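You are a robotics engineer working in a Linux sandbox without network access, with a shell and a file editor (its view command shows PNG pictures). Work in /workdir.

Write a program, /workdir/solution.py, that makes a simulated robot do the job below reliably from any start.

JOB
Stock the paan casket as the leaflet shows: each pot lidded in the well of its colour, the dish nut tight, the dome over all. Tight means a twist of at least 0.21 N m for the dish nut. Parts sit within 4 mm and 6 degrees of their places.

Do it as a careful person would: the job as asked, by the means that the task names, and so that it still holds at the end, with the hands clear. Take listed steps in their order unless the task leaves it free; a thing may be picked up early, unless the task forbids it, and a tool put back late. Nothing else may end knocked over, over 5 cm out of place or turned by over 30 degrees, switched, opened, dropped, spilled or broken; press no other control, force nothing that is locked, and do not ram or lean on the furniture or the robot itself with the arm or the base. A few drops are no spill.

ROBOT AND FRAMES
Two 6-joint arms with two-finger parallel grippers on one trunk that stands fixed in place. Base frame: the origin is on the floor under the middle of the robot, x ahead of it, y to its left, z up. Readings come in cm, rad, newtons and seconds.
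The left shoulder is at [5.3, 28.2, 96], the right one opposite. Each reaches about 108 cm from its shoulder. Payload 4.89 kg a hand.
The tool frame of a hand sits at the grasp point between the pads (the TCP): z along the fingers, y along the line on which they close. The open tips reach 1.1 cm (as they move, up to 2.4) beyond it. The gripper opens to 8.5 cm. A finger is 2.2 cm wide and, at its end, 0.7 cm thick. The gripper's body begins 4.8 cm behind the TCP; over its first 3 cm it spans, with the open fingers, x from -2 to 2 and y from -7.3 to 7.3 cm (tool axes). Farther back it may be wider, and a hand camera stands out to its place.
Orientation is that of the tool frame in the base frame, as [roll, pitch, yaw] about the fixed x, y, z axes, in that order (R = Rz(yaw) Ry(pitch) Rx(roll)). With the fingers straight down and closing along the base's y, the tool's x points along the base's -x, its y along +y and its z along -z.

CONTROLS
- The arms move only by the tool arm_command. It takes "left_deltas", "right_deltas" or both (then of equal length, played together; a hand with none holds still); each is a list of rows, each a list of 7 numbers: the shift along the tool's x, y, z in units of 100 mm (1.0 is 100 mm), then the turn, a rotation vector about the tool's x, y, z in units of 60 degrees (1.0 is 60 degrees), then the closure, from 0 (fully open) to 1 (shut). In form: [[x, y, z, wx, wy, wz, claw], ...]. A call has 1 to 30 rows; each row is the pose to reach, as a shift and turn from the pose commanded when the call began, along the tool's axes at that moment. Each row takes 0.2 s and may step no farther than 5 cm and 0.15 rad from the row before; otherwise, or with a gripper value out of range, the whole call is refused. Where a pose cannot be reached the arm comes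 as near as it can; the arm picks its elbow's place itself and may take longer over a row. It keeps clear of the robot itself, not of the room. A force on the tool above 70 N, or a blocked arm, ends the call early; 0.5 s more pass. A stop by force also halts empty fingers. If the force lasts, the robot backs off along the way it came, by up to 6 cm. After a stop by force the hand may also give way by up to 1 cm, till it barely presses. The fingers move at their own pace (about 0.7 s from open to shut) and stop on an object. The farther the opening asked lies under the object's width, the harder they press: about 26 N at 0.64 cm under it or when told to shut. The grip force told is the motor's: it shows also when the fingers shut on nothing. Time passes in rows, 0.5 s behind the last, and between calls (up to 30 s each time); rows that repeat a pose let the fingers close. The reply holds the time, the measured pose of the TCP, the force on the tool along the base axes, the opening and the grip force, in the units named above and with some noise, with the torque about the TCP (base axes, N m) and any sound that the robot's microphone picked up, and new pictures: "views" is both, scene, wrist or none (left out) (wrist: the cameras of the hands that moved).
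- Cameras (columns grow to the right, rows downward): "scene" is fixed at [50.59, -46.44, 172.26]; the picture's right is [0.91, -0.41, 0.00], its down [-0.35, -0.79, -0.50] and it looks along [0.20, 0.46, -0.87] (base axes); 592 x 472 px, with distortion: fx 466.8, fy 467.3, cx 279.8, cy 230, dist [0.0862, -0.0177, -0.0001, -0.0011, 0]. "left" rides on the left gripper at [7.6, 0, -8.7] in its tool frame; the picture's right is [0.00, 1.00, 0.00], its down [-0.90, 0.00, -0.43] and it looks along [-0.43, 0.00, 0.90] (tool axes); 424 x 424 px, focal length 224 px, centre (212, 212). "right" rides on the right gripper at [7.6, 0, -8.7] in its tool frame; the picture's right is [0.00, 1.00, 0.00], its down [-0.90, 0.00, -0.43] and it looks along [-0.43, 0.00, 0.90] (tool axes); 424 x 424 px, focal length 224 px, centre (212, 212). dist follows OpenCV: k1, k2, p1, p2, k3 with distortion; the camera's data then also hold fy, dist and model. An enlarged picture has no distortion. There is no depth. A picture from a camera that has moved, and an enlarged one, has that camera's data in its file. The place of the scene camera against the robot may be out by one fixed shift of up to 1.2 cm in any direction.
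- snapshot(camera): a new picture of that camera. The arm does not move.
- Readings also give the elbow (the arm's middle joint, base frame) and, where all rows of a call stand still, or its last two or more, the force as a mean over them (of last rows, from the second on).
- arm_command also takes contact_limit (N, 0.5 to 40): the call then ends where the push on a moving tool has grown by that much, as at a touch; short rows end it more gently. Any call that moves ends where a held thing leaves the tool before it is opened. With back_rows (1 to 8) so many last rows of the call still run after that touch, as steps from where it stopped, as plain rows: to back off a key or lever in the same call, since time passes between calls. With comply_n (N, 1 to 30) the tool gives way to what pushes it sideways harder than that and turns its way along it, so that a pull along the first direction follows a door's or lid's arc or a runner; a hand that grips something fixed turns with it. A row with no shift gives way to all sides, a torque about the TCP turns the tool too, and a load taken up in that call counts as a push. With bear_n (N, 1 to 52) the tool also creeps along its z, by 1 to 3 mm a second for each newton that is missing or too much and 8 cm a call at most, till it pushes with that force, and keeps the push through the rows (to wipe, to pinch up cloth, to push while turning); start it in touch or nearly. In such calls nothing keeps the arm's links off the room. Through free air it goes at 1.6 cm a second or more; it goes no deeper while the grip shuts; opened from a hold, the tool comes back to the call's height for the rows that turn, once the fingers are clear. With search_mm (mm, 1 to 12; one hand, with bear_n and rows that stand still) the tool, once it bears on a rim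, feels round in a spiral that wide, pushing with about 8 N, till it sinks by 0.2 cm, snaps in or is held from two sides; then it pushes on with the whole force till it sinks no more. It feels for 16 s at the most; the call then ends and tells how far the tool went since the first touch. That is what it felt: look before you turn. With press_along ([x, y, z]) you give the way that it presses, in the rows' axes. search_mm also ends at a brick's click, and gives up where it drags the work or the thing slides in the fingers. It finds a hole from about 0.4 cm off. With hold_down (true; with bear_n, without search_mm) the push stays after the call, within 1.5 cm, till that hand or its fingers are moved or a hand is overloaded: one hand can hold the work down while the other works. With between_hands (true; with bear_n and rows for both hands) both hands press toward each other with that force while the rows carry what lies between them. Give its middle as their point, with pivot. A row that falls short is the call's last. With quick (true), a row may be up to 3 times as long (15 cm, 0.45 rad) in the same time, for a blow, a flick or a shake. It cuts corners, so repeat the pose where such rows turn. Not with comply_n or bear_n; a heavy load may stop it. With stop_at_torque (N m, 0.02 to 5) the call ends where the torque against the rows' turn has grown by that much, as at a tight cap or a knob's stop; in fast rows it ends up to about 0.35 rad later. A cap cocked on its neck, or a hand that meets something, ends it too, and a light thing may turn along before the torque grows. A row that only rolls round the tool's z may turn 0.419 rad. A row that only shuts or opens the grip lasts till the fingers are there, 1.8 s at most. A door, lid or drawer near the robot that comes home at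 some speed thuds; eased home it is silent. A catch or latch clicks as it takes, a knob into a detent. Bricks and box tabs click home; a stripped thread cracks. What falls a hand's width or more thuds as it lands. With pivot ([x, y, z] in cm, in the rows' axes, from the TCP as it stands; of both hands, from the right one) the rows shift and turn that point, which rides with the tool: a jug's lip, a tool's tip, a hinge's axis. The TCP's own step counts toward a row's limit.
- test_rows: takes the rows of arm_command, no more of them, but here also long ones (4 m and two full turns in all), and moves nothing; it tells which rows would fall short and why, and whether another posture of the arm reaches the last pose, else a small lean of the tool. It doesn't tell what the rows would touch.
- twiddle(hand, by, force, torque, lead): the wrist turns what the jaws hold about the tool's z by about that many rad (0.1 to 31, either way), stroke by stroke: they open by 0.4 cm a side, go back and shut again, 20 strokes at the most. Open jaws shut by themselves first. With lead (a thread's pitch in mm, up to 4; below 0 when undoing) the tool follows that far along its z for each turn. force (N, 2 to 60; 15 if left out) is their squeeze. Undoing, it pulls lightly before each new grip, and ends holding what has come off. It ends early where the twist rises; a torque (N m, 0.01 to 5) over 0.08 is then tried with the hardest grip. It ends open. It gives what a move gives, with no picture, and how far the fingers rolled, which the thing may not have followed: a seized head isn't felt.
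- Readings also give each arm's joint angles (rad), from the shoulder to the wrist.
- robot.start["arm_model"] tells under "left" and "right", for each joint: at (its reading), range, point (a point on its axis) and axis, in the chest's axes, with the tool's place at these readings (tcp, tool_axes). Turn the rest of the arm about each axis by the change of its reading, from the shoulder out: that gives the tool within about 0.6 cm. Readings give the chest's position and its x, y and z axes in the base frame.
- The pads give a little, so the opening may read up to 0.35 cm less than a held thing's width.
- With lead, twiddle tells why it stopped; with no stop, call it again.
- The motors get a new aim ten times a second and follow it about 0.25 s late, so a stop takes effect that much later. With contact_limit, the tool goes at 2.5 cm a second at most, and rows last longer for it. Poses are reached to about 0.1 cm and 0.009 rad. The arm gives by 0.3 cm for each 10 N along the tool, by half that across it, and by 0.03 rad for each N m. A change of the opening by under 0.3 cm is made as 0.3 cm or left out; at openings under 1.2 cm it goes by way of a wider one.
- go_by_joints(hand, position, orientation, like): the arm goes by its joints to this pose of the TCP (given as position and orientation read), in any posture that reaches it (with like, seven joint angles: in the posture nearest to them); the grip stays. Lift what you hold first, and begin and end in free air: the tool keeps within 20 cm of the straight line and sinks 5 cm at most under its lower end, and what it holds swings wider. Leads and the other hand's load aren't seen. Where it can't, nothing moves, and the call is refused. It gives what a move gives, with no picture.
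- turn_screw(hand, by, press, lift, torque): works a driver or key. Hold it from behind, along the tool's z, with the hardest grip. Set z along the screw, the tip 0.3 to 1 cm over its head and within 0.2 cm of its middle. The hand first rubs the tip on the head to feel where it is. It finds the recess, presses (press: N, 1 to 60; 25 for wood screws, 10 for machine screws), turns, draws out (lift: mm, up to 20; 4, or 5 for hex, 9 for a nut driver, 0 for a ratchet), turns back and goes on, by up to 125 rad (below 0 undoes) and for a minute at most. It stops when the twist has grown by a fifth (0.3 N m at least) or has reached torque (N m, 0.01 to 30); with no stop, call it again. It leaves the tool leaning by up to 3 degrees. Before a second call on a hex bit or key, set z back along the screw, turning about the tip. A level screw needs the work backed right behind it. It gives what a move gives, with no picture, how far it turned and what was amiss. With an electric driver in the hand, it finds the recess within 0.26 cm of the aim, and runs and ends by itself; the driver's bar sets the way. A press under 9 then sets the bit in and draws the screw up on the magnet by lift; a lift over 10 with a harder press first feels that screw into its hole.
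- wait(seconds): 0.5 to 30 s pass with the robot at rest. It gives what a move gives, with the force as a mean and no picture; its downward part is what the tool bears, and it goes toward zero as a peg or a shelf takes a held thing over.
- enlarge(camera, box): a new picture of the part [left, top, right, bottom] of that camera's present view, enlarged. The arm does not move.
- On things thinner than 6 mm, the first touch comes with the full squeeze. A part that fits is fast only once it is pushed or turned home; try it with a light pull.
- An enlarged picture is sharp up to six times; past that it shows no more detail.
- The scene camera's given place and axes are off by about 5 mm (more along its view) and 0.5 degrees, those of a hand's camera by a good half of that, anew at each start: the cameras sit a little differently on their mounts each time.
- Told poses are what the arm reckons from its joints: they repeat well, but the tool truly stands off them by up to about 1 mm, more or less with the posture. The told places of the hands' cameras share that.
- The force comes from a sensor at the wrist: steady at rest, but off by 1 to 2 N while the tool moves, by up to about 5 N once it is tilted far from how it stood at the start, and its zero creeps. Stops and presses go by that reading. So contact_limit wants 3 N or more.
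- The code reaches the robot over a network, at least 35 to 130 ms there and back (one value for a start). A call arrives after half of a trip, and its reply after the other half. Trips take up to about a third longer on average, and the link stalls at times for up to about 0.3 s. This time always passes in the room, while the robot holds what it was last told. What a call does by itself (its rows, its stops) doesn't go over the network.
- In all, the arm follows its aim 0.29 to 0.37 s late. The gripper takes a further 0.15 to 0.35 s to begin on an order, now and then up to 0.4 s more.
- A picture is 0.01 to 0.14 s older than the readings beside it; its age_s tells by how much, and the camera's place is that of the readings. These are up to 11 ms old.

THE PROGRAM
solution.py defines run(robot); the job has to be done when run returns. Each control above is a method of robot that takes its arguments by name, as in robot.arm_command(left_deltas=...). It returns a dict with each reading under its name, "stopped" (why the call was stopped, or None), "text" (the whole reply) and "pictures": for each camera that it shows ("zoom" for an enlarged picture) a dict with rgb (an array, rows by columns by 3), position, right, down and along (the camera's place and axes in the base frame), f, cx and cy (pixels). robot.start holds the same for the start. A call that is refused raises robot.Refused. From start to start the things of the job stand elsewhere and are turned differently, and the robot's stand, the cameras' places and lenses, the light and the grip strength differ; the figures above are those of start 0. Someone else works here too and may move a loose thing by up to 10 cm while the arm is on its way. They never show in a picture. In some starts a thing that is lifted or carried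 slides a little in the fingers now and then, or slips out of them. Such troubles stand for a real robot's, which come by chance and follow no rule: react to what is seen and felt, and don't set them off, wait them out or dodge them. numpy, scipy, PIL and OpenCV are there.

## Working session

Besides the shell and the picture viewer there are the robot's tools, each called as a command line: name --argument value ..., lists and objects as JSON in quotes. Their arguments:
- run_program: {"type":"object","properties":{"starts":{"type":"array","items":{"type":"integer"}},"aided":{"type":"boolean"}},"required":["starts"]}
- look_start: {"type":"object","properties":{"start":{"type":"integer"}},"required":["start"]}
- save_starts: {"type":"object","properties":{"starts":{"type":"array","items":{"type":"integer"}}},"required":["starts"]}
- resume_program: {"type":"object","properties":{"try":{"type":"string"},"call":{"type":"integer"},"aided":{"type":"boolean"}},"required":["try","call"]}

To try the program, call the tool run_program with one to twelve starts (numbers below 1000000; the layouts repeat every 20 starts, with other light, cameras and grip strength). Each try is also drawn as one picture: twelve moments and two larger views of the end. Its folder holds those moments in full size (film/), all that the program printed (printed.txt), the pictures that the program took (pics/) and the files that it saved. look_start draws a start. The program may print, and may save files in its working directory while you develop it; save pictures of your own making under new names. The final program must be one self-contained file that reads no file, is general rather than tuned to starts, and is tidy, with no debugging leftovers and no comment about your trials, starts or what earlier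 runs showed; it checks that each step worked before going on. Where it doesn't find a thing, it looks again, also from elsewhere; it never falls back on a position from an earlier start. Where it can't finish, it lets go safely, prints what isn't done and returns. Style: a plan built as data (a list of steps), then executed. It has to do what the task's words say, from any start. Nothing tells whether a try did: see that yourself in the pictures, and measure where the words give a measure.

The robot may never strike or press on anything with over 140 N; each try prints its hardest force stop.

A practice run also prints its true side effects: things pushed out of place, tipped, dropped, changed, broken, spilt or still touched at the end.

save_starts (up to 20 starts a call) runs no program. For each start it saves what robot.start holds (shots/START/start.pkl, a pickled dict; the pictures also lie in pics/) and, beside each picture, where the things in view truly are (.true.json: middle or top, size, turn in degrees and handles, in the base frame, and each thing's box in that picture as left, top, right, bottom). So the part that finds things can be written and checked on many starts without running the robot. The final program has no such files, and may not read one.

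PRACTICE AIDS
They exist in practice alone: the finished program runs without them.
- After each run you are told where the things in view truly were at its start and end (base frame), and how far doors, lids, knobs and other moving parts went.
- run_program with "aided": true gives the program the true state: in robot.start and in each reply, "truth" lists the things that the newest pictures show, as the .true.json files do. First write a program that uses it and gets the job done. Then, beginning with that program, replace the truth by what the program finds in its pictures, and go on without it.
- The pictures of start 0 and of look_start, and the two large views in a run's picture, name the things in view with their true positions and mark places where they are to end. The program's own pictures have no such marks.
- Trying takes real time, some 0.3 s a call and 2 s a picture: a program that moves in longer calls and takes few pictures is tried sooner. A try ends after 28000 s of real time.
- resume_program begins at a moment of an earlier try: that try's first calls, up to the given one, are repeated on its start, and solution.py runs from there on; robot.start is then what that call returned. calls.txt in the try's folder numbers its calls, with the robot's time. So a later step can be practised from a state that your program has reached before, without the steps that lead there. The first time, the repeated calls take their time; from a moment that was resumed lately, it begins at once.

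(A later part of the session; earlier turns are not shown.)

```bash
cd /workdir/dev; cat p3_arm.py
```

```text
# ---------------------------------------------------------------- arms

OPEN = 8.5              # the gripper's widest opening
JOINT_RADIUS = 6.5      # balls of this size cover the wrist and the forearm
HAND_LEANS = (-58, 38)  # beyond these leans the wrist or the camera meets the table


class Arm:
    """One arm: its readings, its reach, its moves and its camera."""

    def __init__(self, robot, side):
        self.robot, self.side, self.sign = robot, side, 1 if side == "left" else -1
        model, picture = robot.start["arm_model"][side], robot.start["pictures"][side]
        points, axes = np.array(model["point"]), np.array(model["axis"])
        self.upper, self.fore = norm(np.cross(np.diff(points[[1, 3, 4]], axis=0), axes[1]))
        self.offset = abs((points[5] - points[0]) @ axes[1])
        self.knuckle = abs((points[6] - points[5]) @ axes[5])
        self.hand = abs((model["tcp"] - points[5]) @ axes[6])
        self.base = robot.start["chest position"] + points[0]
        self.bias = np.zeros(3)     # of the position readings against the camera's told place, which is steadier
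        self.read(robot.start)
        self.asked = OPEN
        self.load = None            # the part in the fingers, in the tool's frame
        self.grip = None            # and the stretch of it that they hold
        eye, axes = self.told(picture)
        self.mount = (eye - self.pose.tcp) @ self.pose.axes, self.pose.axes.T @ axes
        self.mount_error = np.zeros(3), np.zeros(3)
        self.focal, self.white = picture["f"], white_point(picture["rgb"])

    def read(self, reply):
        def reading(name):
            return np.array(reply[f"{self.side}_{name}"], float)
        axes = Rotation.from_euler("xyz", reading("orientation")).as_matrix()
        self.pose = Pose(reading("position") - self.bias, axes)
        self.opening, self.stopped = round(float(reading("opening")), 1), reply["stopped"]

    def call(self, control, **arguments):
        try:
            reply = getattr(self.robot, control)(**arguments)
        except self.robot.Refused as refusal:
            raise Trouble(f"the robot refused a call: {refusal}") from refusal
        if f"{self.side}_position" in reply:
            self.read(reply)
        return reply

    def check_load(self):
        if abs(self.opening - self.grip.width) > 0.6:
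            raise Trouble(f"the {self.load.shape.name} has slipped from its grip")

    def aim(self, point):
        """The heading of the arm's plane when the wrist is over this point."""
        out = flat(point - self.base)
        return bearing(out) + self.sign * np.degrees(np.arcsin(self.offset / max(norm(out), self.offset)))

    def posture(self, pose):
        """By how much the arm could stretch farther at this pose, and points along its wrist and forearm."""
        wrist = pose.back(self.hand).tcp
        across = heading(self.aim(wrist) + 90)
        ahead = unit(np.cross(pose.axes[:, 2], across))
        second = wrist - self.knuckle * ahead
        first = second + self.sign * self.offset * across
        span, along = norm(first - self.base), unit(first - self.base)
        spare = self.upper + self.fore - span
        if angle(-pose.axes[:, 0], ahead) > 160 or min(wrist[0], second[0]) < self.base[0] + 24:
            spare = -np.inf
        cosine = np.clip((span ** 2 + self.upper ** 2 - self.fore ** 2) / (2 * span * self.upper), -1, 1)
        elbow = self.base + self.upper * (cosine * along + np.sqrt(1 - cosine ** 2) * np.cross(along, across))
        return spare, np.array([wrist, second, *np.linspace(second, first, 3)[1:], *np.linspace(first, elbow, 6)[1:4]])

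    def spare(self, pose):
        return self.posture(pose)[0]

    def within_reach(self, pose, margin=1.0):
        """The pose, drawn toward the shoulder as far as it takes."""
        for _ in range(3):
            lack = margin - self.spare(pose)
            if 0 < lack < np.inf:
                pose = pose.shifted(lack * unit(flat(self.base - pose.tcp)))
        return pose

    def yaw_and_lean(self, pose):
        """The tool's yaw, counted through the arm's heading, and its lean as a rotation vector behind the yaw."""
        level = swing(pose.axes[:, 2], -UP) @ pose.axes
        ahead = self.aim(pose.back(self.hand).tcp)
        yaw = ahead + wrap(bearing(-level[:, 0]) - ahead)
        return yaw, Rotation.from_matrix(turn(UP, -yaw) @ pose.axes @ FINGERS_DOWN).as_rotvec()

    def line(self, start, goal, pace):
        """Poses for the rows of a straight move, `pace` cm apart, that begins and ends gently."""
        (yaw, lean), (last_yaw, last_lean) = self.yaw_and_lean(start), self.yaw_and_lean(goal)
        turning = np.hypot(np.radians(last_yaw - yaw), norm(last_lean - lean)) / min(0.11, pace / 12)
        count = int(np.ceil(max(norm(goal.tcp - start.tcp) / pace, turning, 0.1))) + 2
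        speeds = np.minimum(np.minimum(np.arange(count), np.arange(count)[::-1]) + 1, 3)
        return [Pose(start.tcp + t * (goal.tcp - start.tcp),
                     turn(UP, yaw + t * (last_yaw - yaw)) @ spin(lean + t * (last_lean - lean)) @ FINGERS_DOWN)
                for t in np.cumsum(speeds) / speeds.sum()]

    def follow(self, poses, **options):
        """Runs through the poses; tells why the arm stopped short, if it did."""
        for first in range(0, len(poses), 24):
            rows = [[*(pose.tcp - self.pose.tcp) @ self.pose.axes / 10,
                     *Rotation.from_matrix(self.pose.axes.T @ pose.axes).as_rotvec() / np.radians(60),
                     1 - self.asked / OPEN] for pose in poses[first:first + 24]]
            self.call("arm_command", **{f"{self.side}_deltas": np.array(rows).tolist()}, **options)
            if self.stopped:
                break
        return self.stopped

    def glide(self, goal, pace=2.0, **options):
        return self.follow([*self.line(self.pose, goal, pace), goal], **options)

    def set_opening(self, opening):
        self.asked = min(opening, OPEN)
        self.follow([self.pose])

    @staticmethod
    def told(picture):
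        left, _, right = np.linalg.svd(np.stack([picture["right"], picture["down"], picture["along"]], 1))
        return np.array(picture["position"], float), left @ right

    def camera(self, pose):
        """The camera's true place and axes at this pose of the hand."""
        axes = pose.axes @ self.mount[1]
        return pose.tcp + pose.axes @ self.mount[0] + axes @ self.mount_error[0], axes @ spin(self.mount_error[1])

    def facing(self, point, axes, distance, ahead):
        """The pose from which the camera sees a point at this distance, `ahead` degrees off the tool's z."""
        return Pose(point - axes @ (self.mount[0] + distance * turn([0, -1, 0], ahead) @ UP), axes)

    def sight(self, pose, blockers=()):
        return Sight(*self.camera(pose), self.focal, np.full(2, PICTURE / 2), pose, self.opening, blockers)

    def view(self, blockers=(), point=None, half=None):
        """Takes a picture: the whole, or enlarged to `half` cm round a point."""
        if point is None:
            picture = self.call("snapshot", camera=self.side)["pictures"][self.side]
        else:
            sight = self.sight(self.pose)
            reach = np.clip(half * sight.scale(point) / np.cos(np.radians(
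                min(40, angle(point - sight.eye, sight.axes[:, 2])))), 25, PICTURE / 2)
            middle = np.clip(sight.project(point), reach, PICTURE - reach)
            box = [int(v) for v in (*middle - reach, *middle + reach)]
            picture = self.call("enlarge", camera=self.side, box=box)["pictures"]["zoom"]
        eye, axes = self.told(picture)
        pose = Pose(eye - axes @ self.mount[1].T @ self.mount[0], axes @ self.mount[1].T)
        self.pose, self.bias = pose, self.bias + self.pose.tcp - pose.tcp
        return View(picture["rgb"] / self.white, *self.camera(self.pose), picture["f"],
                    np.array([picture["cx"], picture["cy"]]) - 0.5, self.pose, self.opening, blockers)


class Room:
    """What an arm has to keep clear of: things, a level `floor`, and whatever stands behind `back`."""

    def __init__(self, things, floor, back):
        self.solids = [solid for thing in things for solid in thing.solids()]
        self.clouds = [solid.outward(solid.shape.cloud) for solid in self.solids]
        self.floor, self.back = floor, back

    def clearance(self, arm, pose, opening, load=None, enough=2.5):
        """The smallest gap round the arm, the hand and its load. The finger tips may go down to the floor."""
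        boxes, joints = hand_boxes(opening), arm.posture(pose)[1]
        if load:
            cloud = load.outward(load.shape.cloud)
            boxes = np.concatenate([boxes, [[cloud.min(axis=0), cloud.max(axis=0)]]])
        middles, halves = boxes.mean(axis=1), (boxes[:, 1] - boxes[:, 0]) / 2
        places, spans = pose.tcp + middles @ pose.axes.T, halves @ np.abs(pose.axes.T)
        gap = min(enough, (places - spans)[2:, 2].min() - self.floor, self.back - (places + spans)[:, 0].max(),
                  joints[:, 2].min() - JOINT_RADIUS - self.floor, self.back - joints[:, 0].max() - JOINT_RADIUS)
        for solid, cloud in zip(self.solids, self.clouds):
            limit = gap + solid.shape.size
            near = norm(np.maximum(np.abs((solid.middle - pose.tcp) @ pose.axes - middles) - halves, 0)) < limit
            if near.any():
                local = ((cloud - pose.tcp) @ pose.axes)[:, None]
                gap = min(gap, norm(np.maximum(np.abs(local - middles[near]) - halves[near], 0)).min())
            near = norm(joints - solid.middle) - JOINT_RADIUS < limit
            if near.any():
                gap = min(gap, norm(cloud[:, None] - joints[near]).min() - JOINT_RADIUS)
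        return gap

    def route(self, arm, goal, level):
        """Waypoints to the goal, as low as is clear, or none. Long ways keep the tips and the load above `level`."""
        def gap(pose):
            return self.clearance(arm, pose, max(arm.opening, round(arm.asked, 1)), arm.load)

        def raised(pose, height, margin):
            up = pose.shifted(max(0.0, height - pose.tcp[2]) * UP)
            return arm.within_reach(up, margin) if up.tcp[2] > pose.tcp[2] or margin > 1 else pose

        def hang(pose):
            return max(2.5, pose.tcp[2] - pose.carry(arm.load).bottom if arm.load else 0)

        def farthest(a, b):
            return min(arm.line(a, b, 2.5), key=lambda pose: np.nan_to_num(arm.spare(pose), neginf=0))

        start = arm.pose
        needed = min(2.0, gap(start), gap(goal)) - 0.15
        lowest = min(start.tcp[2], goal.tcp[2])
        if norm(flat(goal.tcp - start.tcp)) > 5:
            lowest = max(lowest, level + hang(start), level + hang(goal))
        for margin, lift in itertools.product((1.0, 6.0), (0, 3, 6, 10, 15, 21)):
            points = [start]
            for pose in (raised(start, lowest + lift, margin), raised(goal, lowest + lift, margin), goal):
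                if pose is goal or min(norm(pose.tcp - points[-1].tcp), norm(pose.tcp - goal.tcp)) > 0.3:
                    if -np.inf < arm.spare(between := farthest(points[-1], pose)) < -0.7:
                        points.append(arm.within_reach(between, 2.0))
                    points.append(pose)
            legs = list(zip(points, points[1:]))
            if not any(-np.inf < arm.spare(farthest(*leg)) < -1 for leg in legs):
                if all(gap(pose) >= needed for leg in legs for pose in arm.line(*leg, 2.5)):
                    return points
        return None


@dataclass(frozen=True, eq=False)
class Grasp:
    """A pose in which an arm takes a part by a grip: its lean from the part's axis, the pads' bite,
    and by how much that is scanter than it could be."""
    arm: Arm
    pose: Pose
    grip: Grip
    lean: float = 0.0
    bite: float = 0.0
    scant: float = 0.0

    @property
    def opening(self):
        return self.grip.width + self.grip.slack


def grasps(arm, part, grip, floor, awkward=False):
    """The ways to take the part across a grip with the finger tips above the floor; if asked, awkward ones too."""
    middle, length = (grip.low + grip.high) / 2, grip.high - grip.low
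    centre, tilted = part.at(middle), swing(UP, part.axis)
    first = bearing(part.axis) if 4 < part.tilt < 176 else arm.aim(centre)
    asides, least, step = ((0.0, -0.7, 0.7), 0.05, 0.2) if awkward else ((0.0, -0.4, 0.4), 0.35, 0.4)
    for lean, yaw in itertools.product(grip.leans, first + np.arange(0, 360, 15)):
        axes = tilted @ attitude(yaw, lean)
        if axes[2, 2] > -0.6:
            continue
        cosine, options = np.cos(np.radians(lean)), []
        for aside in asides:
            corners = np.outer([aside - 1.1, aside + 1.1], axes[:, 0])
            lowest = centre[2] + corners[:, 2].min() - (grip.width / 2 + 1.3) * abs(axes[2, 1])
            depth = min(length / 2 * abs(cosine) + 0.8 - 0.5 * abs(cosine), (lowest - floor) / -axes[2, 2])
            if grip.limit is not None:
                depth = min(depth, *(middle - grip.limit + corners @ part.axis) / cosine)
            options.append((depth - 0.25 * abs(aside), depth, aside))
        best = max(options)
        for worth, depth, aside in options if awkward else [best]:
            bite = length / 2 * abs(cosine) + depth
            for scant in np.arange(0, bite - least, step):
                tcp = centre + axes @ [aside, 0, depth - scant - tip_reach(grip.width)]
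                yield Grasp(arm, Pose(tcp, axes), grip, lean, bite - scant, scant + best[0] - worth)


def end_grasps(arm, part, grip):
    """The ways to take a part that lies on its side by its two ends."""
    if 55 < part.tilt < 125:
        for across, lean, depth in itertools.product((part.axis, -part.axis), grip.leans, (0.7, 0.0)):
            along = turn(across, lean) @ unit(np.cross(across, np.cross(across, UP)))
            axes = np.stack([np.cross(across, along), across, along], axis=1)
            tcp = part.middle + (depth - tip_reach(grip.width)) * along
            yield Grasp(arm, Pose(tcp, axes), grip, lean, part.shape.radius + depth)


def righting_lean(load):
    """The lean of the hand at which it can set its load down most nearly upright, and the tilt that is left."""
    lean = np.degrees(np.arctan2(-load.axis[0], -load.axis[2])) if abs(load.axis[1]) < 0.7 else 0.0
    lean = np.clip(lean, *HAND_LEANS)
    return lean, angle(attitude(0, lean) @ load.axis, UP)


def placings(load, target, first):
    """Poses that set a load (in the tool's frame) down as the target stands, from the yaw `first` on."""
    upright = swing(FINGERS_DOWN @ load.axis, UP) @ FINGERS_DOWN
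    for yaw in first + np.arange(0, 360, 15):
        axes = turn(UP, yaw) @ upright
        yield Pose(target.middle - axes @ load.middle, axes)


def cheapest(options, surcharge):
    """Of (cost, option) pairs, the one that is cheapest with its surcharge, which is dear to work out."""
    best = np.inf, None
    for cost, option in sorted(options, key=lambda pair: pair[0]):
        if cost >= best[0]:
            break
        best = min(best, (cost + surcharge(option), option), key=lambda pair: pair[0])
    return best


def tightness(gap, wanted):
    """The cost of working with this gap round the hand."""
    return np.inf if gap < 0.12 else 3 * max(0.0, 1 - gap / wanted) ** 2
```

```bash
cd /workdir/dev; cat p1_geometry.py
```

```text
"""Stock the paan casket: pots into their wells, lids, leaf dish, nut, dome.

Every part is a turned shape, so one edge fitter finds them all in the hand cameras' pictures.
Lengths are in cm, angles in degrees unless a name says otherwise.
"""
import itertools
from copy import copy
from dataclasses import dataclass, field, replace
from functools import lru_cache

import cv2
import numpy as np
from numpy.lib.stride_tricks import sliding_window_view
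from scipy.spatial.transform import Rotation

UP = np.array([0.0, 0.0, 1.0])
FINGERS_DOWN = np.diag([-1.0, 1.0, -1.0])


class Trouble(Exception):
    """A step didn't work as planned."""


class Missing(Trouble):
    """A search of the whole table didn't bring up a part."""


# ---------------------------------------------------------------- geometry

def norm(v):
    return np.linalg.norm(v, axis=-1)


def unit(v):
    v = np.asarray(v, float)
    return v / np.maximum(norm(v), 1e-9)[..., None]


def flat(v):
    return v * [1, 1, 0]


def wrap(degrees):
    return (degrees + 180) % 360 - 180


def bearing(v):
    return np.degrees(np.arctan2(v[1], v[0]))


def heading(degrees):
    a = np.radians(degrees)
    return np.stack([np.cos(a), np.sin(a), 0 * a], -1)


def angle(a, b):
    return np.degrees(np.arccos(np.clip(unit(a) @ unit(b), -1, 1)))


def spin(vector):
    return Rotation.from_rotvec(vector).as_matrix()


def turn(axis, degrees):
    return spin(unit(axis) * np.radians(degrees))


def swing(a, b):
    """The shortest rotation that takes direction a to direction b."""
    axis = np.cross(a, b)
    return turn(axis if norm(axis) > 1e-6 else np.cross(a, [0.6, 0.8, 0.0]), angle(a, b))


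def directions(limit, step):
    """Unit vectors about `step` apart that lean up to `limit` from the vertical."""
    found = []
    for lean in np.arange(0, limit + 1, step):
        count = max(1, round(360 * np.sin(np.radians(lean)) / step))
        found += [turn(heading(a), lean) @ UP for a in np.arange(count) * 360 / count]
    return found


class Shape:
    """A solid of revolution. Its outline is a list of (radius, height, marks).

    Marks: 'e' the corner shows as a ring-shaped edge; and for the face up to the next corner:
    's' its silhouette shows, 'm' it is bare metal, 'c' it carries the part's colour.
    The first grip is the one that seats the part; the others serve to right it when it has fallen.
    """

    def __init__(self, name, count, outline, *grips):
        self.name, self.count, self.grips = name, count, grips
        self.marks = [corner[2] for corner in outline]
        self.start = np.array([corner[:2] for corner in outline], float)
        self.radius, self.height = self.start.max(axis=0)
        self.start[:, 1] -= self.height / 2
        self.run = np.roll(self.start, -1, axis=0) - self.start
        self.size = np.hypot(*self.start.T).max()
        self.cloud = self.surface(0.3 + self.size / 20)

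    def marked(self, mark):
        return [i for i, marks in enumerate(self.marks) if mark in marks]

    @staticmethod
    def ring(radius, height, spacing):
        count = max(8, int(2 * np.pi * radius / spacing))
        out = heading((np.arange(count) + 0.5) * 360 / count)
        return radius * out + height * UP, np.cross(UP, out)

    def edges(self, eye, spacing):
        """Points on the rings and silhouettes as seen from `eye`, and the edges' directions."""
        found = [self.ring(*self.start[i], spacing) for i in self.marked("e")]
        for i in self.marked("s"):
            (r, z), (dr, dz) = self.start[i], self.run[i]
            cosine = (r * dz + dr * (eye[2] - z)) / (dz * np.hypot(eye[0], eye[1]) + 1e-9)
            if abs(cosine) < 1:
                count = max(1, int(np.hypot(dr, dz) / spacing))
                t = ((np.arange(count) + 0.5) / count)[:, None]
                for side in (-1, 1):
                    out = heading(bearing(eye) + side * np.degrees(np.arccos(cosine)))
                    line = dr * out + dz * UP
                    found.append((r * out + z * UP + t * line, np.tile(unit(line), (count, 1))))
        return [np.concatenate(part) for part in zip(*found)]

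    def surface(self, spacing, mark=""):
        """Points spread over the faces that bear this mark (all faces if none is given)."""
        rings = [np.zeros((0, 3))]
        for i in self.marked(mark):
            count = int(np.ceil(norm(self.run[i]) / spacing))
            steps = (np.arange(count) + (0.5 if mark else 0.0)) / count
            rings += [self.ring(*(self.start[i] + t * self.run[i]), spacing)[0] for t in steps]
        return np.concatenate(rings)

    def hides(self, points, eye):
        """Tells for each point whether the solid lies between it and the eye."""
        ray = unit(eye - points)
        (r, z), (dr, dz) = self.start.T, self.run.T
        dz = np.where(np.abs(dz) < 1e-3, 1e-3, dz)
        share, rate = (points[:, 2:] - z) / dz, ray[:, 2:] / dz
        a = (ray[:, :2] ** 2).sum(1)[:, None] - (dr * rate) ** 2
        b = (points[:, :2] * ray[:, :2]).sum(1)[:, None] - (r + dr * share) * dr * rate
        c = (points[:, :2] ** 2).sum(1)[:, None] - (r + dr * share) ** 2
        hit = False
        with np.errstate(invalid="ignore", divide="ignore"):
            root = np.sqrt(b * b - a * c)
            for t in ((root - b) / a, (-root - b) / a):
                hit = hit | (t > 0.06) & (t < norm(eye - points)[:, None]) & (np.abs(share + t * rate - 0.5) <= 0.5)
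        return hit.any(axis=1)

    def depth(self, axis):
        """How far the solid reaches below its middle when its axis points this way."""
        return (self.start[:, 0] * np.hypot(axis[0], axis[1]) - self.start[:, 1] * axis[2]).max()


SLIGHT = (0, 10, -10, 20, -20, 30, -30)
STEEP = SLIGHT + (45, -45, 60, -60)
ANY_WAY = tuple(range(-180, 180, 15))


@dataclass(frozen=True)
class Grip:
    """A round stretch of a part for the pads: its width and its ends.

    The tips may not pass the height `limit`, the hand `leans` so from the part's axis,
    and the fingers come down wider by `slack`. An `endwise` grip is one on the two ends instead.
    """
    width: float
    low: float
    high: float
    limit: float = None
    leans: tuple = ANY_WAY
    slack: float = 0.9
    endwise: bool = False


POT = Shape("pot", 5, [
    (0, 0, "m"), (1.8, 0, "e"), (1.99, 0.2, "esc"), (1.99, 2.92, ""), (2.02, 2.92, "em"), (2.03, 3.4, "em"),
    (1.76, 3.4, "e"), (1.76, 2.4, ""), (0, 2.4, "")],
    Grip(4.05, 1.7, 3.4, 1.4, STEEP, 1.4), Grip(4.0, 0.4, 2.9), Grip(3.4, 0.0, 3.4, leans=STEEP, endwise=True))
LID = Shape("lid", 5, [
    (0, 0, "m"), (1.5, 0, "esm"), (1.68, 0.6, "m"), (2.07, 0.6, "em"), (2.08, 0.8, "em"), (0.45, 1.2, "m"),
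    (0.67, 1.45, "sm"), (0.67, 2.3, "em"), (0, 2.5, "")],
    Grip(1.34, 1.45, 2.3, 1.27, STEEP, 1.4), Grip(4.16, 0.6, 0.8), Grip(3.3, 0.0, 0.6, 0.57, (180, 170, -170)))
NUT = Shape("nut", 1, [
    (0.42, 0, "em"), (0.8, 0, "esm"), (0.8, 0.42, "m"), (1.3, 0.48, ""), (1.38, 0.56, "esm"), (1.38, 1.3, ""),
    (1.31, 1.4, "em"), (0.42, 1.4, "e")],
    Grip(2.8, 0.5, 1.3, -0.6, STEEP, 1.4), Grip(2.8, 0.5, 1.3), Grip(1.4, 0.0, 1.4, leans=STEEP, endwise=True))
DISH = Shape("dish", 1, [
    (0.43, 0, ""), (5.0, 0, ""), (5.8, 1.04, "em"), (4.9, 0.28, "em"), (1.08, 0.28, "es"), (1.08, 1.6, "e"),
    (0.43, 1.6, "e")],
    Grip(2.16, 0.55, 1.6, 0.45, SLIGHT, 1.4))
DOME = Shape("dome", 1, [
    (0, 0, ""), (7.76, 0, "es"), (7.83, 6.72, "esm"), (7.52, 7.7, "sm"), (6.4, 9.0, "sm"), (4.8, 10.1, "sm"),
    (2.8, 10.7, "m"), (1.29, 10.95, "e"), (0.6, 11.4, ""), (0.6, 11.8, ""), (1.08, 12.2, "es"), (1.08, 13.55, "e"),
    (0, 14.1, "")],
    Grip(2.16, 12.0, 13.55, 11.4, SLIGHT, 1.4))
TRAY = Shape("tray", 1, [
    (0, 0, ""), (8.1, 0, ""), (8.68, 1.8, "em"), (8.25, 1.8, "em"), (7.9, 0.5, "e"), (1.07, 0.5, "e"),
    (0.58, 1.3, "s"), (0.58, 5.55, ""), (1.09, 6.12, "e"), (1.1, 6.42, "e"), (0.38, 6.42, "s"), (0.38, 9.1, ""),
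    (0.3, 9.3, "e"), (0, 9.3, "")],
    Grip(2.18, 5.3, 6.4, 4.5, SLIGHT, 1.4))
WELL = Shape("well", 5, [
    (0, 0, ""), (2.38, 0, "ec"), (2.41, 0.7, "ec"), (2.22, 0.7, "c"), (2.13, 0.53, "ec"), (2.12, 0.02, ""),
    (0, 0.02, "")])
SMALL = (POT, LID, NUT)
PARTS = (DOME, DISH, *SMALL)


@dataclass(frozen=True)
class Seat:
    """A part's place: its foot's height over the tray's foot, there and where it meets its guide."""
    shape: Shape
    height: float
    entry: float
    well: int = None


WELLS = [Seat(WELL, 0.5, 0.5, k) for k in range(5)]
POT_SEATS = [Seat(POT, 0.5, 1.2, k) for k in range(5)]
LID_SEATS = [Seat(LID, 3.33, 3.9, k) for k in range(5)]
DISH_SEAT = Seat(DISH, 6.38, 9.3)
NUT_STARTED = Seat(NUT, 8.75, 9.3)
NUT_HOME = Seat(NUT, 7.98, 9.3)
DOME_SEAT = Seat(DOME, 0.42, 1.8)

WELL_CIRCLE = 4.89      # from the post to the middle of a well
THREAD_PITCH = 1.25     # mm
BOARD = 0.8             # thickness of the boards that the parts lie on or lean against


@dataclass(eq=False)
class Thing:
    """A shape at a pose (its middle and its axes); `score` tells how well a picture bore it out.

    A pot has its `colour`. The tray has the colours of its wells, and the seats that are filled as `cargo`.
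    """
    shape: Shape
    middle: np.ndarray
    axes: np.ndarray = field(default_factory=lambda: np.eye(3))
    score: float = 0.0
    colour: np.ndarray = None
    cargo: tuple = ()

    @property
    def axis(self):
        return self.axes[:, 2]

    @property
    def tilt(self):
        return angle(self.axis, UP)

    @property
    def bottom(self):
        return self.middle[2] - self.shape.depth(self.axis)

    @property
    def top(self):
        return self.middle[2] + self.shape.depth(-self.axis)

    def at(self, height):
        """The point on the axis at this height above the foot."""
        return self.middle + (height - self.shape.height / 2) * self.axis

    def inward(self, points):
        return (points - self.middle) @ self.axes

    def outward(self, points):
        return points @ self.axes.T + self.middle

    def seated(self, seat):
        """The part of this seat as it would sit on this tray."""
        aside = 0 if seat.well is None else WELL_CIRCLE * self.axes @ heading(72.0 * seat.well)
        colour = self.colour[seat.well] if seat.shape is POT and self.colour is not None else None
        return Thing(seat.shape, self.at(seat.height + seat.shape.height / 2) + aside, colour=colour)

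    def solids(self):
        return [self, *map(self.seated, [*WELLS, *self.cargo] if self.shape is TRAY else [])]


@dataclass(frozen=True, eq=False)
class Pose:
    """A place of the TCP with the tool's axes."""
    tcp: np.ndarray
    axes: np.ndarray

    def shifted(self, by):
        return Pose(self.tcp + by, self.axes)

    def back(self, length):
        return self.shifted(-length * self.axes[:, 2])

    def take(self, thing):
        """The thing in the tool's frame."""
        return replace(thing, middle=(thing.middle - self.tcp) @ self.axes, axes=self.axes.T @ thing.axes)

    def carry(self, thing):
        """A thing given in the tool's frame, in the base frame."""
        return replace(thing, middle=self.tcp + self.axes @ thing.middle, axes=self.axes @ thing.axes)

    def turn_from(self, other):
        return np.degrees(np.arccos(np.clip((np.sum(self.axes * other.axes) - 1) / 2, -1, 1)))


def attitude(yaw, lean=0.0):
    """Tool axes with the fingers down, the camera looking along `yaw`, and the tips leaning that way."""
    return turn(UP, yaw) @ turn([0, -1, 0], lean) @ FINGERS_DOWN


def tip_reach(opening):
    """How far the finger tips reach beyond the TCP; the linkage swings them forward as they close."""
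    return np.sqrt(5.75 ** 2 - (opening / 2 - 0.55) ** 2) - 3.3


@lru_cache
def hand_boxes(opening):
    """Boxes (low and high corners, tool axes) round the finger tips, the linkage, the body and the camera."""
    half, tip = opening / 2, tip_reach(opening)
    finger = np.array([[[-1.1, half, tip - 1.4], [1.1, half + 0.85, tip]],
                       [[-1.1, half, tip - 3.0], [1.1, half + 1.3, tip - 1.4]],
                       [[-1.4, half, tip - 3.8], [1.4, half + 2.0, tip - 3.0]],
                       [[-2.0, half, tip - 5.8], [2.0, half + 2.8, tip - 3.8]],
                       [[-0.8, half, tip - 5.2], [0.8, min(half + 3.9, 7.5), tip - 3.5]],
                       [[-2.0, 0.6 * half, -6.0], [2.0, min(half + 5.0, 7.5), tip - 5.2]]])
    fingers = np.stack([finger, np.sort(finger * [1, -1, 1], axis=1)], axis=1).reshape(-1, 2, 3)
    body = [[[-2.0, -7.3, -9.5], [2.0, 7.3, -5.2]], [[-4.2, -4.5, -24.0], [4.2, 4.5, -7.8]],
            [[2.0, -2.6, -13.5], [10.3, 2.6, -7.3]]]
    return np.concatenate([fingers, body])


def hand_hides(points, eye, opening):
    """Tells for points in tool axes whether the hand lies between them and its camera."""
    boxes = hand_boxes(opening)[:-1]
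    t = (boxes[None] - points[:, None, None]) / (eye - points + 1e-9)[:, None, None]
    enter, leave = t.min(axis=2).max(axis=2), t.max(axis=2).min(axis=2)
    return ((enter < leave) & (leave > 0) & (enter < 1)).any(axis=1)
```

```bash
cd /workdir/runs/032_start3021; ls; cat printed.txt; wc -l calls.txt; sed -n 415,460p calls.txt | cut -c1-260
```

```text
calls.txt
film
film.png
pics
printed.txt
solution.py
screw the nut on tight: the tray isn't to be seen
screw the nut on tight: the tray didn't slide to where it should
screw the nut on tight: the nut isn't on the post
screw the nut on tight: not found: nut
screw the nut on tight: not found: nut
not done: screw the nut on tight; slide the tray back; put the dome over all
703 calls.txt
415 969.2 s enlarge
416 975.4 s arm_command
417 976.9 s arm_command
418 981.9 s arm_command
419 982.0 s enlarge
420 993.6 s arm_command
421 997.6 s arm_command
422 997.7 s enlarge
423 1003.7 s arm_command
424 1003.8 s enlarge
425 1008.8 s arm_command
426 1008.9 s enlarge
427 1012.7 s arm_command
428 1012.8 s enlarge
429 1016.6 s arm_command
430 1020.1 s arm_command
431 1023.2 s arm_command
432 1025.2 s arm_command
433 1030.7 s arm_command
434 1036.3 s arm_command
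435 1040.7 s arm_command
436 1042.0 s arm_command
437 1044.9 s arm_command
438 1045.0 s enlarge
439 1049.8 s arm_command
440 1049.9 s snapshot
441 1059.3 s arm_command
442 1059.5 s enlarge
443 1063.2 s arm_command
444 1063.3 s enlarge
445 1064.4 s enlarge
446 1067.7 s arm_command
447 1067.8 s snapshot
448 1077.0 s arm_command
449 1077.1 s enlarge
450 1080.6 s arm_command
451 1080.7 s snapshot
452 1081.0 s enlarge
453 1082.8 s enlarge
454 1084.7 s enlarge
455 1086.4 s enlarge
456 1088.5 s enlarge
457 1094.7 s arm_command
458 1096.2 s arm_command
459 1101.2 s arm_command
460 1101.3 s enlarge
```

```bash
cd /workdir/dev; cat p2_vision.py
```

```text
# ---------------------------------------------------------------- vision

PICTURE = 424           # pixels to a side
SURE = 0.47             # a fit with this score is believed
CELL = 0.2              # of the grid in which the table is searched for colours and changes


class Sight:
    """What a hand camera can see from one pose of its hand."""

    def __init__(self, eye, axes, focal, centre, hand, opening, blockers):
        self.eye, self.axes, self.focal, self.centre = eye, axes, focal, centre
        self.hand, self.opening, self.blockers = hand, opening, blockers

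    def behind(self, blockers):
        """The same, with these solids in the way."""
        other = copy(self)
        other.blockers = blockers
        return other

    def project(self, points):
        local = (points - self.eye) @ self.axes
        return self.focal * local[..., :2] / np.maximum(local[..., 2:], 0.1) + self.centre

    def on_level(self, pixels, height):
        rays = np.concatenate([(pixels - self.centre) / self.focal, np.ones_like(pixels[..., :1])], -1) @ self.axes.T
        return self.eye + rays * (height - self.eye[2]) / np.minimum(rays[..., 2:], -0.05)

    def scale(self, point):
        """Pixels to the cm at this point."""
        return self.focal / max((point - self.eye) @ self.axes[:, 2], 1.0)

    def inside(self, points):
        pixels = self.project(points)
        return ((pixels > 2) & (pixels < PICTURE - 3)).all(axis=-1)

    def shows(self, points, solids=()):
        """Tells which points lie in the picture, hidden neither by the hand nor by solids."""
        tcp, axes = self.hand.tcp, self.hand.axes
        seen = self.inside(points) & ~hand_hides((points - tcp) @ axes, (self.eye - tcp) @ axes, self.opening)
        rays = unit(points - self.eye)
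        for solid in (*solids, *self.blockers):
            near = seen & (norm(np.cross(rays, solid.middle - self.eye)) < solid.shape.size)
            if near.any():
                seen[near] = ~solid.shape.hides(solid.inward(points[near]), solid.inward(self.eye))
        return seen

    def share(self, thing):
        """How much of the thing's widest ring would show but for the thing itself."""
        ring = Shape.ring(*thing.shape.start[thing.shape.start[:, 0].argmax()], thing.shape.radius / 5)[0]
        return self.shows(thing.outward(ring)).mean()


class View(Sight):
    """A sight with its white-balanced picture."""

    def __init__(self, rgb, *sight):
        super().__init__(*sight)
        self.rgb = np.float32(rgb)
        self.image = cv2.GaussianBlur(np.log(self.rgb + 25), (0, 0), 0.7)

    def spacing(self, thing):
        return max(thing.shape.size / 30, 3 / self.scale(thing.middle))

    def sample(self, image, pixels):
        grid = pixels.reshape(len(pixels), -1, 2).astype(np.float32)
        values = cv2.remap(image, grid, None, cv2.INTER_LINEAR, borderMode=cv2.BORDER_REPLICATE)
        return values.reshape(pixels.shape[:-1] + image.shape[2:])

    def edges(self, thing, spacing):
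        """The visible edge points of a thing, their pixels and the edges' normals in the picture."""
        solids, points, lines = thing.solids(), [], []
        for solid in solids:
            local, along = solid.shape.edges(solid.inward(self.eye), spacing)
            points.append(solid.outward(local))
            lines.append(along @ solid.axes.T)
        points, lines = np.concatenate(points), np.concatenate(lines)
        seen = self.shows(points, solids)
        points, lines = points[seen], lines[seen]
        pixels = self.project(points)
        along = self.project(points + 0.01 * lines) - pixels
        long = norm(along) > 0.004 * self.scale(thing.middle)
        return points[long], pixels[long], unit(along[long])[:, ::-1] * [1, -1]

    def colours(self, thing, mark, solids=None):
        """The colours of the visible faces that bear this mark."""
        points = thing.outward(thing.shape.surface(thing.shape.size / 12, mark))
        points = points[self.shows(points, solids or [thing])]
        return self.sample(self.rgb, self.project(points)).astype(float) if len(points) else np.zeros((0, 3))

    def colour(self, thing, solids=None):
        """A pot's or a well's colour as a point of the hue plane, or nothing where too little shows."""
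        colours = self.colours(thing, "c", solids)
        if len(colours) < 12:
            return None
        shares = colours / (colours.sum(axis=1, keepdims=True) + 15)
        chroma = np.median(shares @ [[1, 0], [-0.5, 0.866], [-0.5, -0.866]], axis=0)
        return chroma * norm(chroma) / (norm(chroma) ** 2 + 0.06 ** 2)

    def edge_peaks(self, pixels, normals, reach):
        """Along each normal: the offsets of the picture's edges within `reach` pixels, and their clarity."""
        offsets = np.arange(-np.ceil(reach) - 2, np.ceil(reach) + 3)
        across = pixels[:, None] + offsets[:, None] * normals[:, None]
        along = normals[:, None, ::-1] * [1, -1]
        strips = [self.sample(self.image, across + k * along) for k in (-1.5, 0, 1.5)]
        mean = sum(strips) / 3
        slope = norm(mean[:, 2:] - mean[:, :-2]) / 2
        skew = norm(strips[2] - strips[0])[:, 2:-2] / 3
        before, peak, after = slope[:, :-2], slope[:, 1:-1], slope[:, 2:]
        crest = (peak >= before) & (peak > after)
        shift = np.where(crest, (after - before) / (2 * (2 * peak - before - after) + 1e-9), 0)
        clarity = crest * peak ** 2 / (peak ** 2 + (3 * skew) ** 2 + 0.025 ** 2)
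        return offsets[2:-2] + shift, clarity, peak


class Patch:
    """The edge directions in a small picture that looks straight at a point, `step` cm to the pixel."""

    def __init__(self, view, shape, point, half, step):
        self.view, self.half, self.step, self.distance = view, half, step, norm(point - view.eye)
        self.axes = swing(view.axes[:, 2], point - view.eye) @ view.axes
        grid = np.arange(-half, half + 1) * step
        points = point + grid[None, :, None] * self.axes[:, 0] + grid[:, None, None] * self.axes[:, 1]
        smooth = cv2.GaussianBlur(view.image, (0, 0), max(0.3, 0.5 * step * view.scale(point)))
        gy, gx = np.gradient(view.sample(smooth, view.project(points)), axis=(0, 1))
        xx, yy, xy = [cv2.GaussianBlur((a * b).sum(-1), (0, 0), 0.8) for a, b in ((gx, gx), (gy, gy), (gx, gy))]
        self.field = np.stack([xx - yy, 2 * xy], -1) * (view.inside(points) / (xx + yy + 0.06 ** 2))[..., None]
        if shape in (LID, NUT):     # these are brass all over, so edges away from brass count less
            brass = np.float32(metallic(view.sample(view.rgb, view.project(points)), shape))
            self.field *= 0.5 + 0.5 * cv2.dilate(brass, np.ones((5, 5), np.uint8))[..., None]

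    def edges(self, thing, spacing):
        """The columns and rows of a thing's edge points, and the directions that the field would have there."""
        points, pixels, normals = self.view.edges(thing, spacing)
        ends = self.view.on_level(pixels + normals[:, ::-1] * [1, -1], points[:, 2:])
        local = (np.stack([points, ends]) - self.view.eye) @ self.axes
        first, second = local[..., :2] / local[..., 2:] * self.distance / self.step
        dx, dy = unit(second - first).T
        return np.round(first).astype(int) + self.half, np.stack([dy * dy - dx * dx, -2 * dx * dy], 1)

    def erase(self, thing):
        """Takes the edges of a known thing out of the field."""
        places, wanted = self.edges(thing, self.step)
        for shift in itertools.product(range(-2, 3), repeat=2):
            inside = (np.abs(places + shift - self.half) <= self.half).all(axis=1)
            at = tuple((places + shift)[inside].T[::-1])
            self.field[at] *= ((unit(self.field[at]) * wanted[inside]).sum(axis=1) < 0.8)[:, None]


def search(view, guesses, spread, keep, known):
    """Slides each guessed pose across the picture by up to `spread`; gives those that match best
    with the edges that aren't those of known things."""
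    point, shape = guesses[0].middle, guesses[0].shape
    step = max(shape.size / 28, 0.9 / view.scale(point))
    slide = int(np.ceil(spread / step))
    half, found = slide + int(1.35 * shape.size / step) + 4, []
    patch = Patch(view.behind(()) if known else view, shape, point, half, step)
    for thing in known:
        patch.erase(thing)
    windows = sliding_window_view(patch.field, (2 * slide + 1,) * 2, axis=(0, 1))
    for guess in guesses:
        places, wanted = patch.edges(guess, 2.5 * step)
        if len(places) < 12:
            continue
        column, row = np.clip(places - slide, 0, len(windows) - 1).T
        match = np.einsum("nk,nkij->ij", wanted, windows[row, column])
        down, right = np.array(np.unravel_index(match.argmax(), match.shape)) - slide
        ray = guess.middle + step * patch.axes @ [right, down, 0] - view.eye
        middle = view.eye + ray * (guess.middle[2] - view.eye[2]) / ray[2]
        found.append(replace(guess, middle=middle, score=match.max() / (len(places) + 15)))
    best = []
    for thing in sorted(found, key=lambda t: -t.score):
        if len(best) < keep and not any(alike(thing, other) for other in best):
            best.append(thing)
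    return best


def alike(a, b, gap=0.5):
    return a.shape is b.shape is not TRAY and norm(a.middle - b.middle) < gap and angle(a.axis, b.axis) < 15


def edge_equations(view, thing, width):
    """Matches the thing's edges to the picture's; gives points, gradients (px/cm), offsets (px), weights."""
    points, pixels, normals = view.edges(thing, view.spacing(thing))
    if len(points) < 8:
        return np.zeros((0, 3)), np.zeros((0, 3)), np.zeros(0), np.zeros(0)
    offsets, clarity, strength = view.edge_peaks(pixels, normals, 2.5 * width)
    weights = clarity * np.exp(-0.5 * (offsets / width) ** 2)
    pick = np.arange(len(points)), (weights * np.sqrt(strength)).argmax(axis=1)
    local = (points - view.eye) @ view.axes
    slant = -(normals * local[:, :2]).sum(1, keepdims=True) / local[:, 2:]
    gradient = (view.focal / local[:, 2:] * np.hstack([normals, slant])) @ view.axes.T
    return points, gradient, offsets[pick], weights[pick]


def widths(view, thing, rough):
    """Ever narrower bands (px) in which edges are matched."""
    scale = view.scale(thing.middle)
    return np.geomspace(max(1.5, rough * scale), 1.0, 7)


def refine(view, thing, rough, firmness):
    """Fits the pose to the picture's edges. The guessed height counts with this firmness (1/cm)."""
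    height = thing.middle[2]
    for width in widths(view, thing, rough):
        points, gradient, offsets, weights = edge_equations(view, thing, width)
        rows = np.hstack([gradient, np.cross(points - thing.middle, gradient)])
        weights = weights / (4 * width ** 2)
        damping = np.diag([0.3, 0.3, 0.3 + firmness ** 2, *[1e9 if thing.shape is TRAY else 3.0] * 2, 3.0])
        pull = np.array([0, 0, firmness ** 2 * (height - thing.middle[2]), 0, 0, 0])
        step = np.linalg.solve(rows.T * weights @ rows + damping, rows.T @ (weights * offsets) + pull)
        thing = replace(thing, middle=thing.middle + step[:3], axes=spin(step[3:]) @ thing.axes)
    weights = support(view, thing)
    return replace(thing, score=weights.sum() / (len(weights) + 15))


def support(view, thing):
    """How clearly the picture shows each of the thing's visible edge points."""
    return edge_equations(view, thing, max(1.0, 0.025 * view.scale(thing.middle)))[3]


def best_fit(view, guesses, spread, keep=4, firmness=2.0, known=()):
    """The pose that the picture supports best, starting from guesses that are within `spread`."""
    rough = guesses[0].shape.size / 28
    fits = [refine(view, thing, rough, firmness) for thing in search(view, guesses, spread, keep, known)]
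    if not fits:
        return replace(guesses[0], score=0.0)
    best = max(fits, key=lambda t: t.score)
    if best.shape in (LID, NUT):
        fits = [best := max(fits, key=lambda t: merit(view, t))]
    if best.score > 0.25:
        for stretch in (-0.025, 0.025) if best.score > 0.55 else (-0.055, -0.025, 0.025, 0.055):
            deeper = replace(best, middle=best.middle + stretch * (best.middle - view.eye))
            if abs(deeper.middle[2] - best.middle[2]) * firmness < 2:
                fits.append(refine(view, deeper, rough / 2, firmness))
    return max(fits, key=lambda t: t.score)


def nearby(thing):
    """The thing's pose and some that are turned a little from it."""
    if thing.shape is TRAY:
        return [replace(thing, axes=turn(UP, yaw) @ thing.axes) for yaw in (0, -6, 6)]
    step = 12 if thing.shape in SMALL else 4
    return [replace(thing, axes=thing.axes @ swing(UP, axis)) for axis in directions(step, step)]


def track(view, thing, spread, firmness):
    """The pose of a known thing that may have moved by up to `spread`."""
    fits = best_fit(view, nearby(thing), spread, 2, firmness), refine(view, thing, thing.shape.size / 28, firmness)
    return max(fits, key=lambda t: t.score)


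def resting(view, shape, point, table, any_way=False, cargo=()):
    """Poses in which a part may rest on the table or a board, along the line of sight to a point."""
    if shape is TRAY:
        poses = [(turn(UP, yaw), 0.0) for yaw in range(0, 360 if 0 < len(cargo) < 10 else 72, 6)]
    else:
        usual, most, step = {DISH: (10, 70, 10), DOME: (5, 40, 5), NUT: (180, 180, 15)}.get(shape, (30, 180, 15))
        limit = most if any_way else usual
        poses = [(swing(UP, axis), BOARD / 4) for axis in directions(limit, step)] + [(np.eye(3), BOARD)]
    pixel = view.project(point)
    return [Thing(shape, view.on_level(pixel, table + lift + shape.depth(axes[:, 2])), axes, cargo=cargo)
            for axes, lift in poses]


def white_point(rgb):
    """The camera's colour cast, taking the room to be grey on the whole."""
    colours = rgb[:250].reshape(-1, 3).astype(float)
    colours = colours[(colours.min(axis=1) > 30) & (colours.max(axis=1) < 245)]
    return np.median(colours / colours.mean(axis=1, keepdims=True), axis=0)


def metallic(colours, shape):
    """Tells which white-balanced colours look like this part's metal: copper or brass."""
    hue, saturation, _ = cv2.cvtColor(np.float32(colours / 255).reshape(1, -1, 3), cv2.COLOR_RGB2HSV)[0].T
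    low, high, least = (12, 62, 0.3) if shape is DISH else (31, 66, 0.22)
    return ((hue > low) & (hue < high) & (saturation > least)).reshape(colours.shape[:-1])


def metal_share(view, thing):
    colours = view.colours(thing, "m")
    return (metallic(colours, thing.shape) | (colours.min(axis=1) > 200)).mean() if len(colours) else 0.0


def level_grid(view, shape, table):
    """Points all over the view, at the height of the middle of a part that stands on the table."""
    middle = view.on_level(np.full(2, PICTURE / 2), table + min(shape.height / 2 + BOARD, 7.0))
    steps = np.arange(-50, 50, CELL)
    return middle + np.stack(np.meshgrid(steps, steps, [0.0], indexing="ij"), -1)[:, :, 0]


def densest(points, marked, shape, count):
    """The points of a grid round which most are marked, in a patch of this part's size."""
    across = 2 * int(shape.radius / CELL) + 3
    disc = cv2.getStructuringElement(cv2.MORPH_ELLIPSE, (across, across)).astype(np.float32)
    density = cv2.GaussianBlur(cv2.filter2D(marked.astype(np.float32), -1, disc / disc.sum()), (0, 0), across / 8)
    spots = []
    while len(spots) < count and density.max() > 0.04:
        spots.append(points[np.unravel_index(density.argmax(), density.shape)])
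        density[norm(points - spots[-1]) < 1.4 * shape.radius] = 0
    return spots


def metal_spots(view, shape, table, count, taken=(), back=np.inf):
    """Places, nearer than `back`, where this part's metal shows beside the things `taken`."""
    points = level_grid(view, shape, table)
    pixels = view.project(points)
    metal = metallic(view.sample(view.rgb, pixels), shape) & view.inside(points) & (points[..., 0] < back)
    metal[metal] = view.shows(view.on_level(pixels[metal], table), taken)
    return densest(points, metal, shape, count)


def changed_spots(view, before, shape, table, count, back):
    """Places, nearer than `back`, that look unlike they did in an earlier picture from the same pose."""
    points, kernel = level_grid(view, shape, table), np.ones((3, 3), np.uint8)
    now, low, high = [sight.sample(image, sight.project(points)) for sight, image in (
        (view, view.image), (before, cv2.erode(before.image, kernel)), (before, cv2.dilate(before.image, kernel)))]
    changed = (np.maximum(now - high, low - now).max(axis=-1) > 0.1) & before.inside(points) & (points[..., 0] < back)
    changed[changed] = view.shows(points[changed])
    return densest(points, changed, shape, count)


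def merit(view, thing):
    """Edge support, marked down where the thing doesn't show its metal or is mostly hidden."""
    return thing.score * min(1.0, 0.5 + metal_share(view, thing)) * min(1.0, 2 * view.share(thing))


def gain(view, thing, known):
    """By what length of edges (cm) the picture is better explained with the thing than by the known ones alone."""
    def surplus(sight, solid):
        return (support(sight, solid) - 0.35).sum() * sight.spacing(solid)

    return surplus(view, thing) + sum(
        surplus(view.behind([thing]), other) - surplus(view.behind(()), other) for other in known)


def as_seen(view, known, thing):
    """Those of the known things that stand near a thing, fitted anew to this picture."""
    return [refine(view.behind(()), other, 0.1, 3.0) for other in known if overlap(thing, other, 4)]


def likeliest(view, fits, known, table):
    """The fit that adds most to the known things, with its merit as its score; one that adds little isn't sure."""
    near = as_seen(view, known, fits[0])
    best = -np.inf, replace(fits[0], score=0.0)
    for thing in fits:
        if thing.bottom > table - 0.8 and not any(clash(thing, solid) for other in known for solid in other.solids()):
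            score = merit(view, thing)
            worth = gain(view, thing, near) * score / max(thing.score, 0.01)
            if worth > best[0]:
                best = worth, replace(thing, score=score if worth > min(2 * thing.shape.size, 8) else min(score, 0.4))
    return best[1]


def any_way_fits(view, shape, point, known, table, spread):
    """Fits of a part that lies any way round near the line of sight to a point, be it on top of known things."""
    heights = table + np.arange(0.3, 12, 0.5)
    ray = np.array([view.on_level(view.project(point), height) for height in heights])
    floor = heights[view.shows(ray).argmax()] - 0.3
    lifts = (0, 2, 4) if any(overlap(Thing(shape, ray[4]), other, 1) for other in known) else (0,)
    near = as_seen(view, known, Thing(shape, ray[4]))
    return [best_fit(view, resting(view, shape, point, floor + lift, True), spread, 6, 0.7, near) for lift in lifts]


def identify(view, guess, shapes, known, table):
    """What the picture shows near the guess, be it another of these parts or one that lies another way round."""
    fits = [track(view, guess, 2.5, 0.7)]
    if fits[0].score < 0.62:
        fits += [fit for shape in shapes for fit in any_way_fits(view, shape, guess.middle, known, table, 3.0)]
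    best = likeliest(view, fits, known, table)
    fits = [track(view, best, 0.5, 0.3)]
    if best.shape in SMALL:
        fits.append(track(view, replace(best, axes=best.axes @ FINGERS_DOWN), 1.5, 0.7))
    return likeliest(view, fits, known, table)


def overlap(a, b, margin=-0.7):
    return norm(flat(a.middle - b.middle)) < a.shape.radius + b.shape.radius + margin


def clash(a, b):
    """Tells whether two things would take the same room; the hollow ones can hold others."""
    if {a.shape, b.shape} & {TRAY, WELL, DOME} and a.shape is not b.shape:
        return False
    return norm(a.middle - b.middle) < (0.7 * min(a.shape.radius, b.shape.radius))


def find_large(view, shape, table, back, last=None):
    """Looks through the whole picture, and round its `last` pose, for the tray, the dome or the dish."""
    spots, cargo = metal_spots(view, shape, table, 5, back=back), last.cargo if last else ()
    if last:
        spots += [last.middle, *last.middle + 0.9 * shape.radius * heading(np.arange(0, 360, 60))]
    fits = [best_fit(view, resting(view, shape, spot, table, cargo=cargo), 0.6 * shape.radius, 3) for spot in spots]
    fits = [replace(thing, score=merit(view, thing)) for thing in fits]
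    return [thing for thing in sorted(fits, key=lambda t: -t.score)[:1] if thing.score > 0.33]


def find_small(view, shapes, table, taken, back, any_way):
    """Looks through the whole picture for pots, lids or the nut."""
    fits = []
    for spot in metal_spots(view, LID, table, 20, taken, back):
        for shape in shapes:
            thing = best_fit(view, resting(view, shape, spot, table, any_way), 1.8, 2)
            fits.append(replace(thing, score=merit(view, thing)))
    return apart([thing for thing in sorted(fits, key=lambda t: -t.score) if thing.score > 0.2], taken)


def apart(things, taken=()):
    """Those of the things that overlap neither an earlier one nor one that is taken."""
    found = []
    for thing in things:
        if not any(overlap(thing, other) for other in (*found, *taken)):
            found.append(thing)
    return found


def mount_error(sightings):
    """From fits of the tray in several views: the camera's shift and turn in its own axes, and the misfit."""
    first, rows, values = sightings[0][1], [], []
    for view, tray in sightings:
        points, gradient, offsets, weights = edge_equations(view, tray, 1.0)
        fifths = round(bearing(first.axes.T @ tray.axes[:, 0]) / 72)
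        common = replace(first, axes=first.axes @ turn(UP, 72 * fifths)).outward(tray.inward(points))
        scale = np.sqrt(weights / weights.sum()) / view.scale(tray.middle)
        rows.append(scale[:, None] * np.hstack([
            -gradient @ view.axes, -np.cross(points - view.eye, gradient) @ view.axes,
            gradient, np.cross(points - tray.middle, gradient)[:, 2:]]))
        values.append(scale * (offsets + (gradient * (points - common)).sum(axis=1)))
    rows, values = np.concatenate(rows), np.concatenate(values)
    prior = np.diag((0.002 / np.array([0.3] * 3 + [0.006] * 3 + [10.0] * 4)) ** 2)
    step = np.linalg.solve(rows.T @ rows + prior, rows.T @ values)
    return step[:3], step[3:6], first.middle + step[6:9], norm(rows @ step - values) / np.sqrt(len(sightings))
```

```bash
cd /workdir/runs/032_start3021; ls pics | grep png | awk -F_ '$1>=405 && $1<=505' | tr '\n' ' '; echo; cat pics/437*json | head -40; sed -n 380,415p calls.txt; sed -n 460,520p calls.txt | tr '\n' ';'
```

```text
405_zoom.png 406_zoom.png 410_zoom.png 411_zoom.png 413_right.png 415_zoom.png 422_zoom.png 425_zoom.png 426_zoom.png 428_zoom.png 432_zoom.png 433_zoom.png 436_zoom.png 437_zoom.png 442_left.png 444_left.png 446_left.png 456_right.png 458_zoom.png 460_right.png 461_zoom.png 462_zoom.png 463_zoom.png 464_zoom.png 465_zoom.png 469_zoom.png 473_zoom.png 475_zoom.png 477_zoom.png 479_zoom.png 489_zoom.png 492_right.png 494_zoom.png 496_zoom.png 497_zoom.png 499_right.png 501_zoom.png 503_right.png 504_zoom.png 505_zoom.png 
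{"position": [66.86, 3.92, 86.14], "right": [-0.1365, 0.9899, -0.0369], "down": [0.0577, 0.0451, 0.9973], "along": [0.989, 0.134, -0.0633], "f": 239.8, "cx": 203.4, "cy": 227.0, "age_s": 0.038}380 858.1 s enlarge
381 860.0 s arm_command
382 862.6 s arm_command
383 880.4 s arm_command
384 880.5 s enlarge
385 880.8 s enlarge
386 884.8 s arm_command
387 887.3 s arm_command
388 887.5 s enlarge
389 888.2 s enlarge
390 894.5 s arm_command
391 898.3 s arm_command
392 902.4 s arm_command
393 902.5 s snapshot
394 911.0 s arm_command
395 911.1 s snapshot
396 919.7 s arm_command
397 919.8 s snapshot
398 926.6 s arm_command
399 931.2 s arm_command
400 936.7 s arm_command
401 938.3 s arm_command
402 940.1 s arm_command
403 942.0 s arm_command
404 944.3 s arm_command
405 948.0 s arm_command
406 948.1 s snapshot
407 957.6 s arm_command
408 957.7 s enlarge
409 962.1 s arm_command
410 962.2 s snapshot
411 962.5 s enlarge
412 964.1 s enlarge
413 965.9 s enlarge
414 967.5 s enlarge
415 969.2 s enlarge
460 1101.3 s enlarge;461 1113.9 s arm_command;462 1118.6 s arm_command;463 1120.1 s arm_command;464 1120.2 s enlarge;465 1125.7 s arm_command;466 1125.8 s enlarge;467 1147.5 s arm_command;468 1147.6 s enlarge;469 1168.4 s arm_command;470 1168.5 s enlarge;471 1173.4 s arm_command;472 1177.0 s arm_command;473 1177.1 s enlarge;474 1183.1 s arm_command;475 1183.2 s enlarge;476 1198.7 s arm_command;477 1198.8 s enlarge;478 1208.2 s arm_command;479 1208.3 s enlarge;480 1218.5 s arm_command;481 1220.0 s arm_command;482 1225.5 s arm_command;483 1225.7 s enlarge;484 1235.0 s arm_command;485 1235.1 s enlarge;486 1240.0 s arm_command;487 1243.5 s arm_command;488 1243.6 s enlarge;489 1250.1 s arm_command;490 1250.2 s enlarge;491 1261.0 s arm_command;492 1261.1 s enlarge;493 1270.6 s arm_command;494 1270.7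 s enlarge;495 1282.1 s arm_command;496 1286.9 s arm_command;497 1287.0 s enlarge;498 1293.8 s arm_command;499 1298.0 s arm_command;500 1298.1 s enlarge;501 1304.3 s arm_command;502 1304.4 s enlarge;503 1314.8 s arm_command;504 1314.9 s enlarge;505 1326.0 s arm_command;506 1329.6 s arm_command;507 1329.7 s enlarge;508 1334.1 s arm_command;509 1337.5 s arm_command;510 1337.5 s enlarge;511 1341.0 s arm_command;512 1345.3 s arm_command;513 1345.5 s enlarge;514 1350.6 s arm_command;515 1354.6 s arm_command;516 1354.7 s enlarge;517 1360.4 s arm_command;518 1360.5 s enlarge;519 1370.3 s arm_command;520 1370.5 s enlarge;
```

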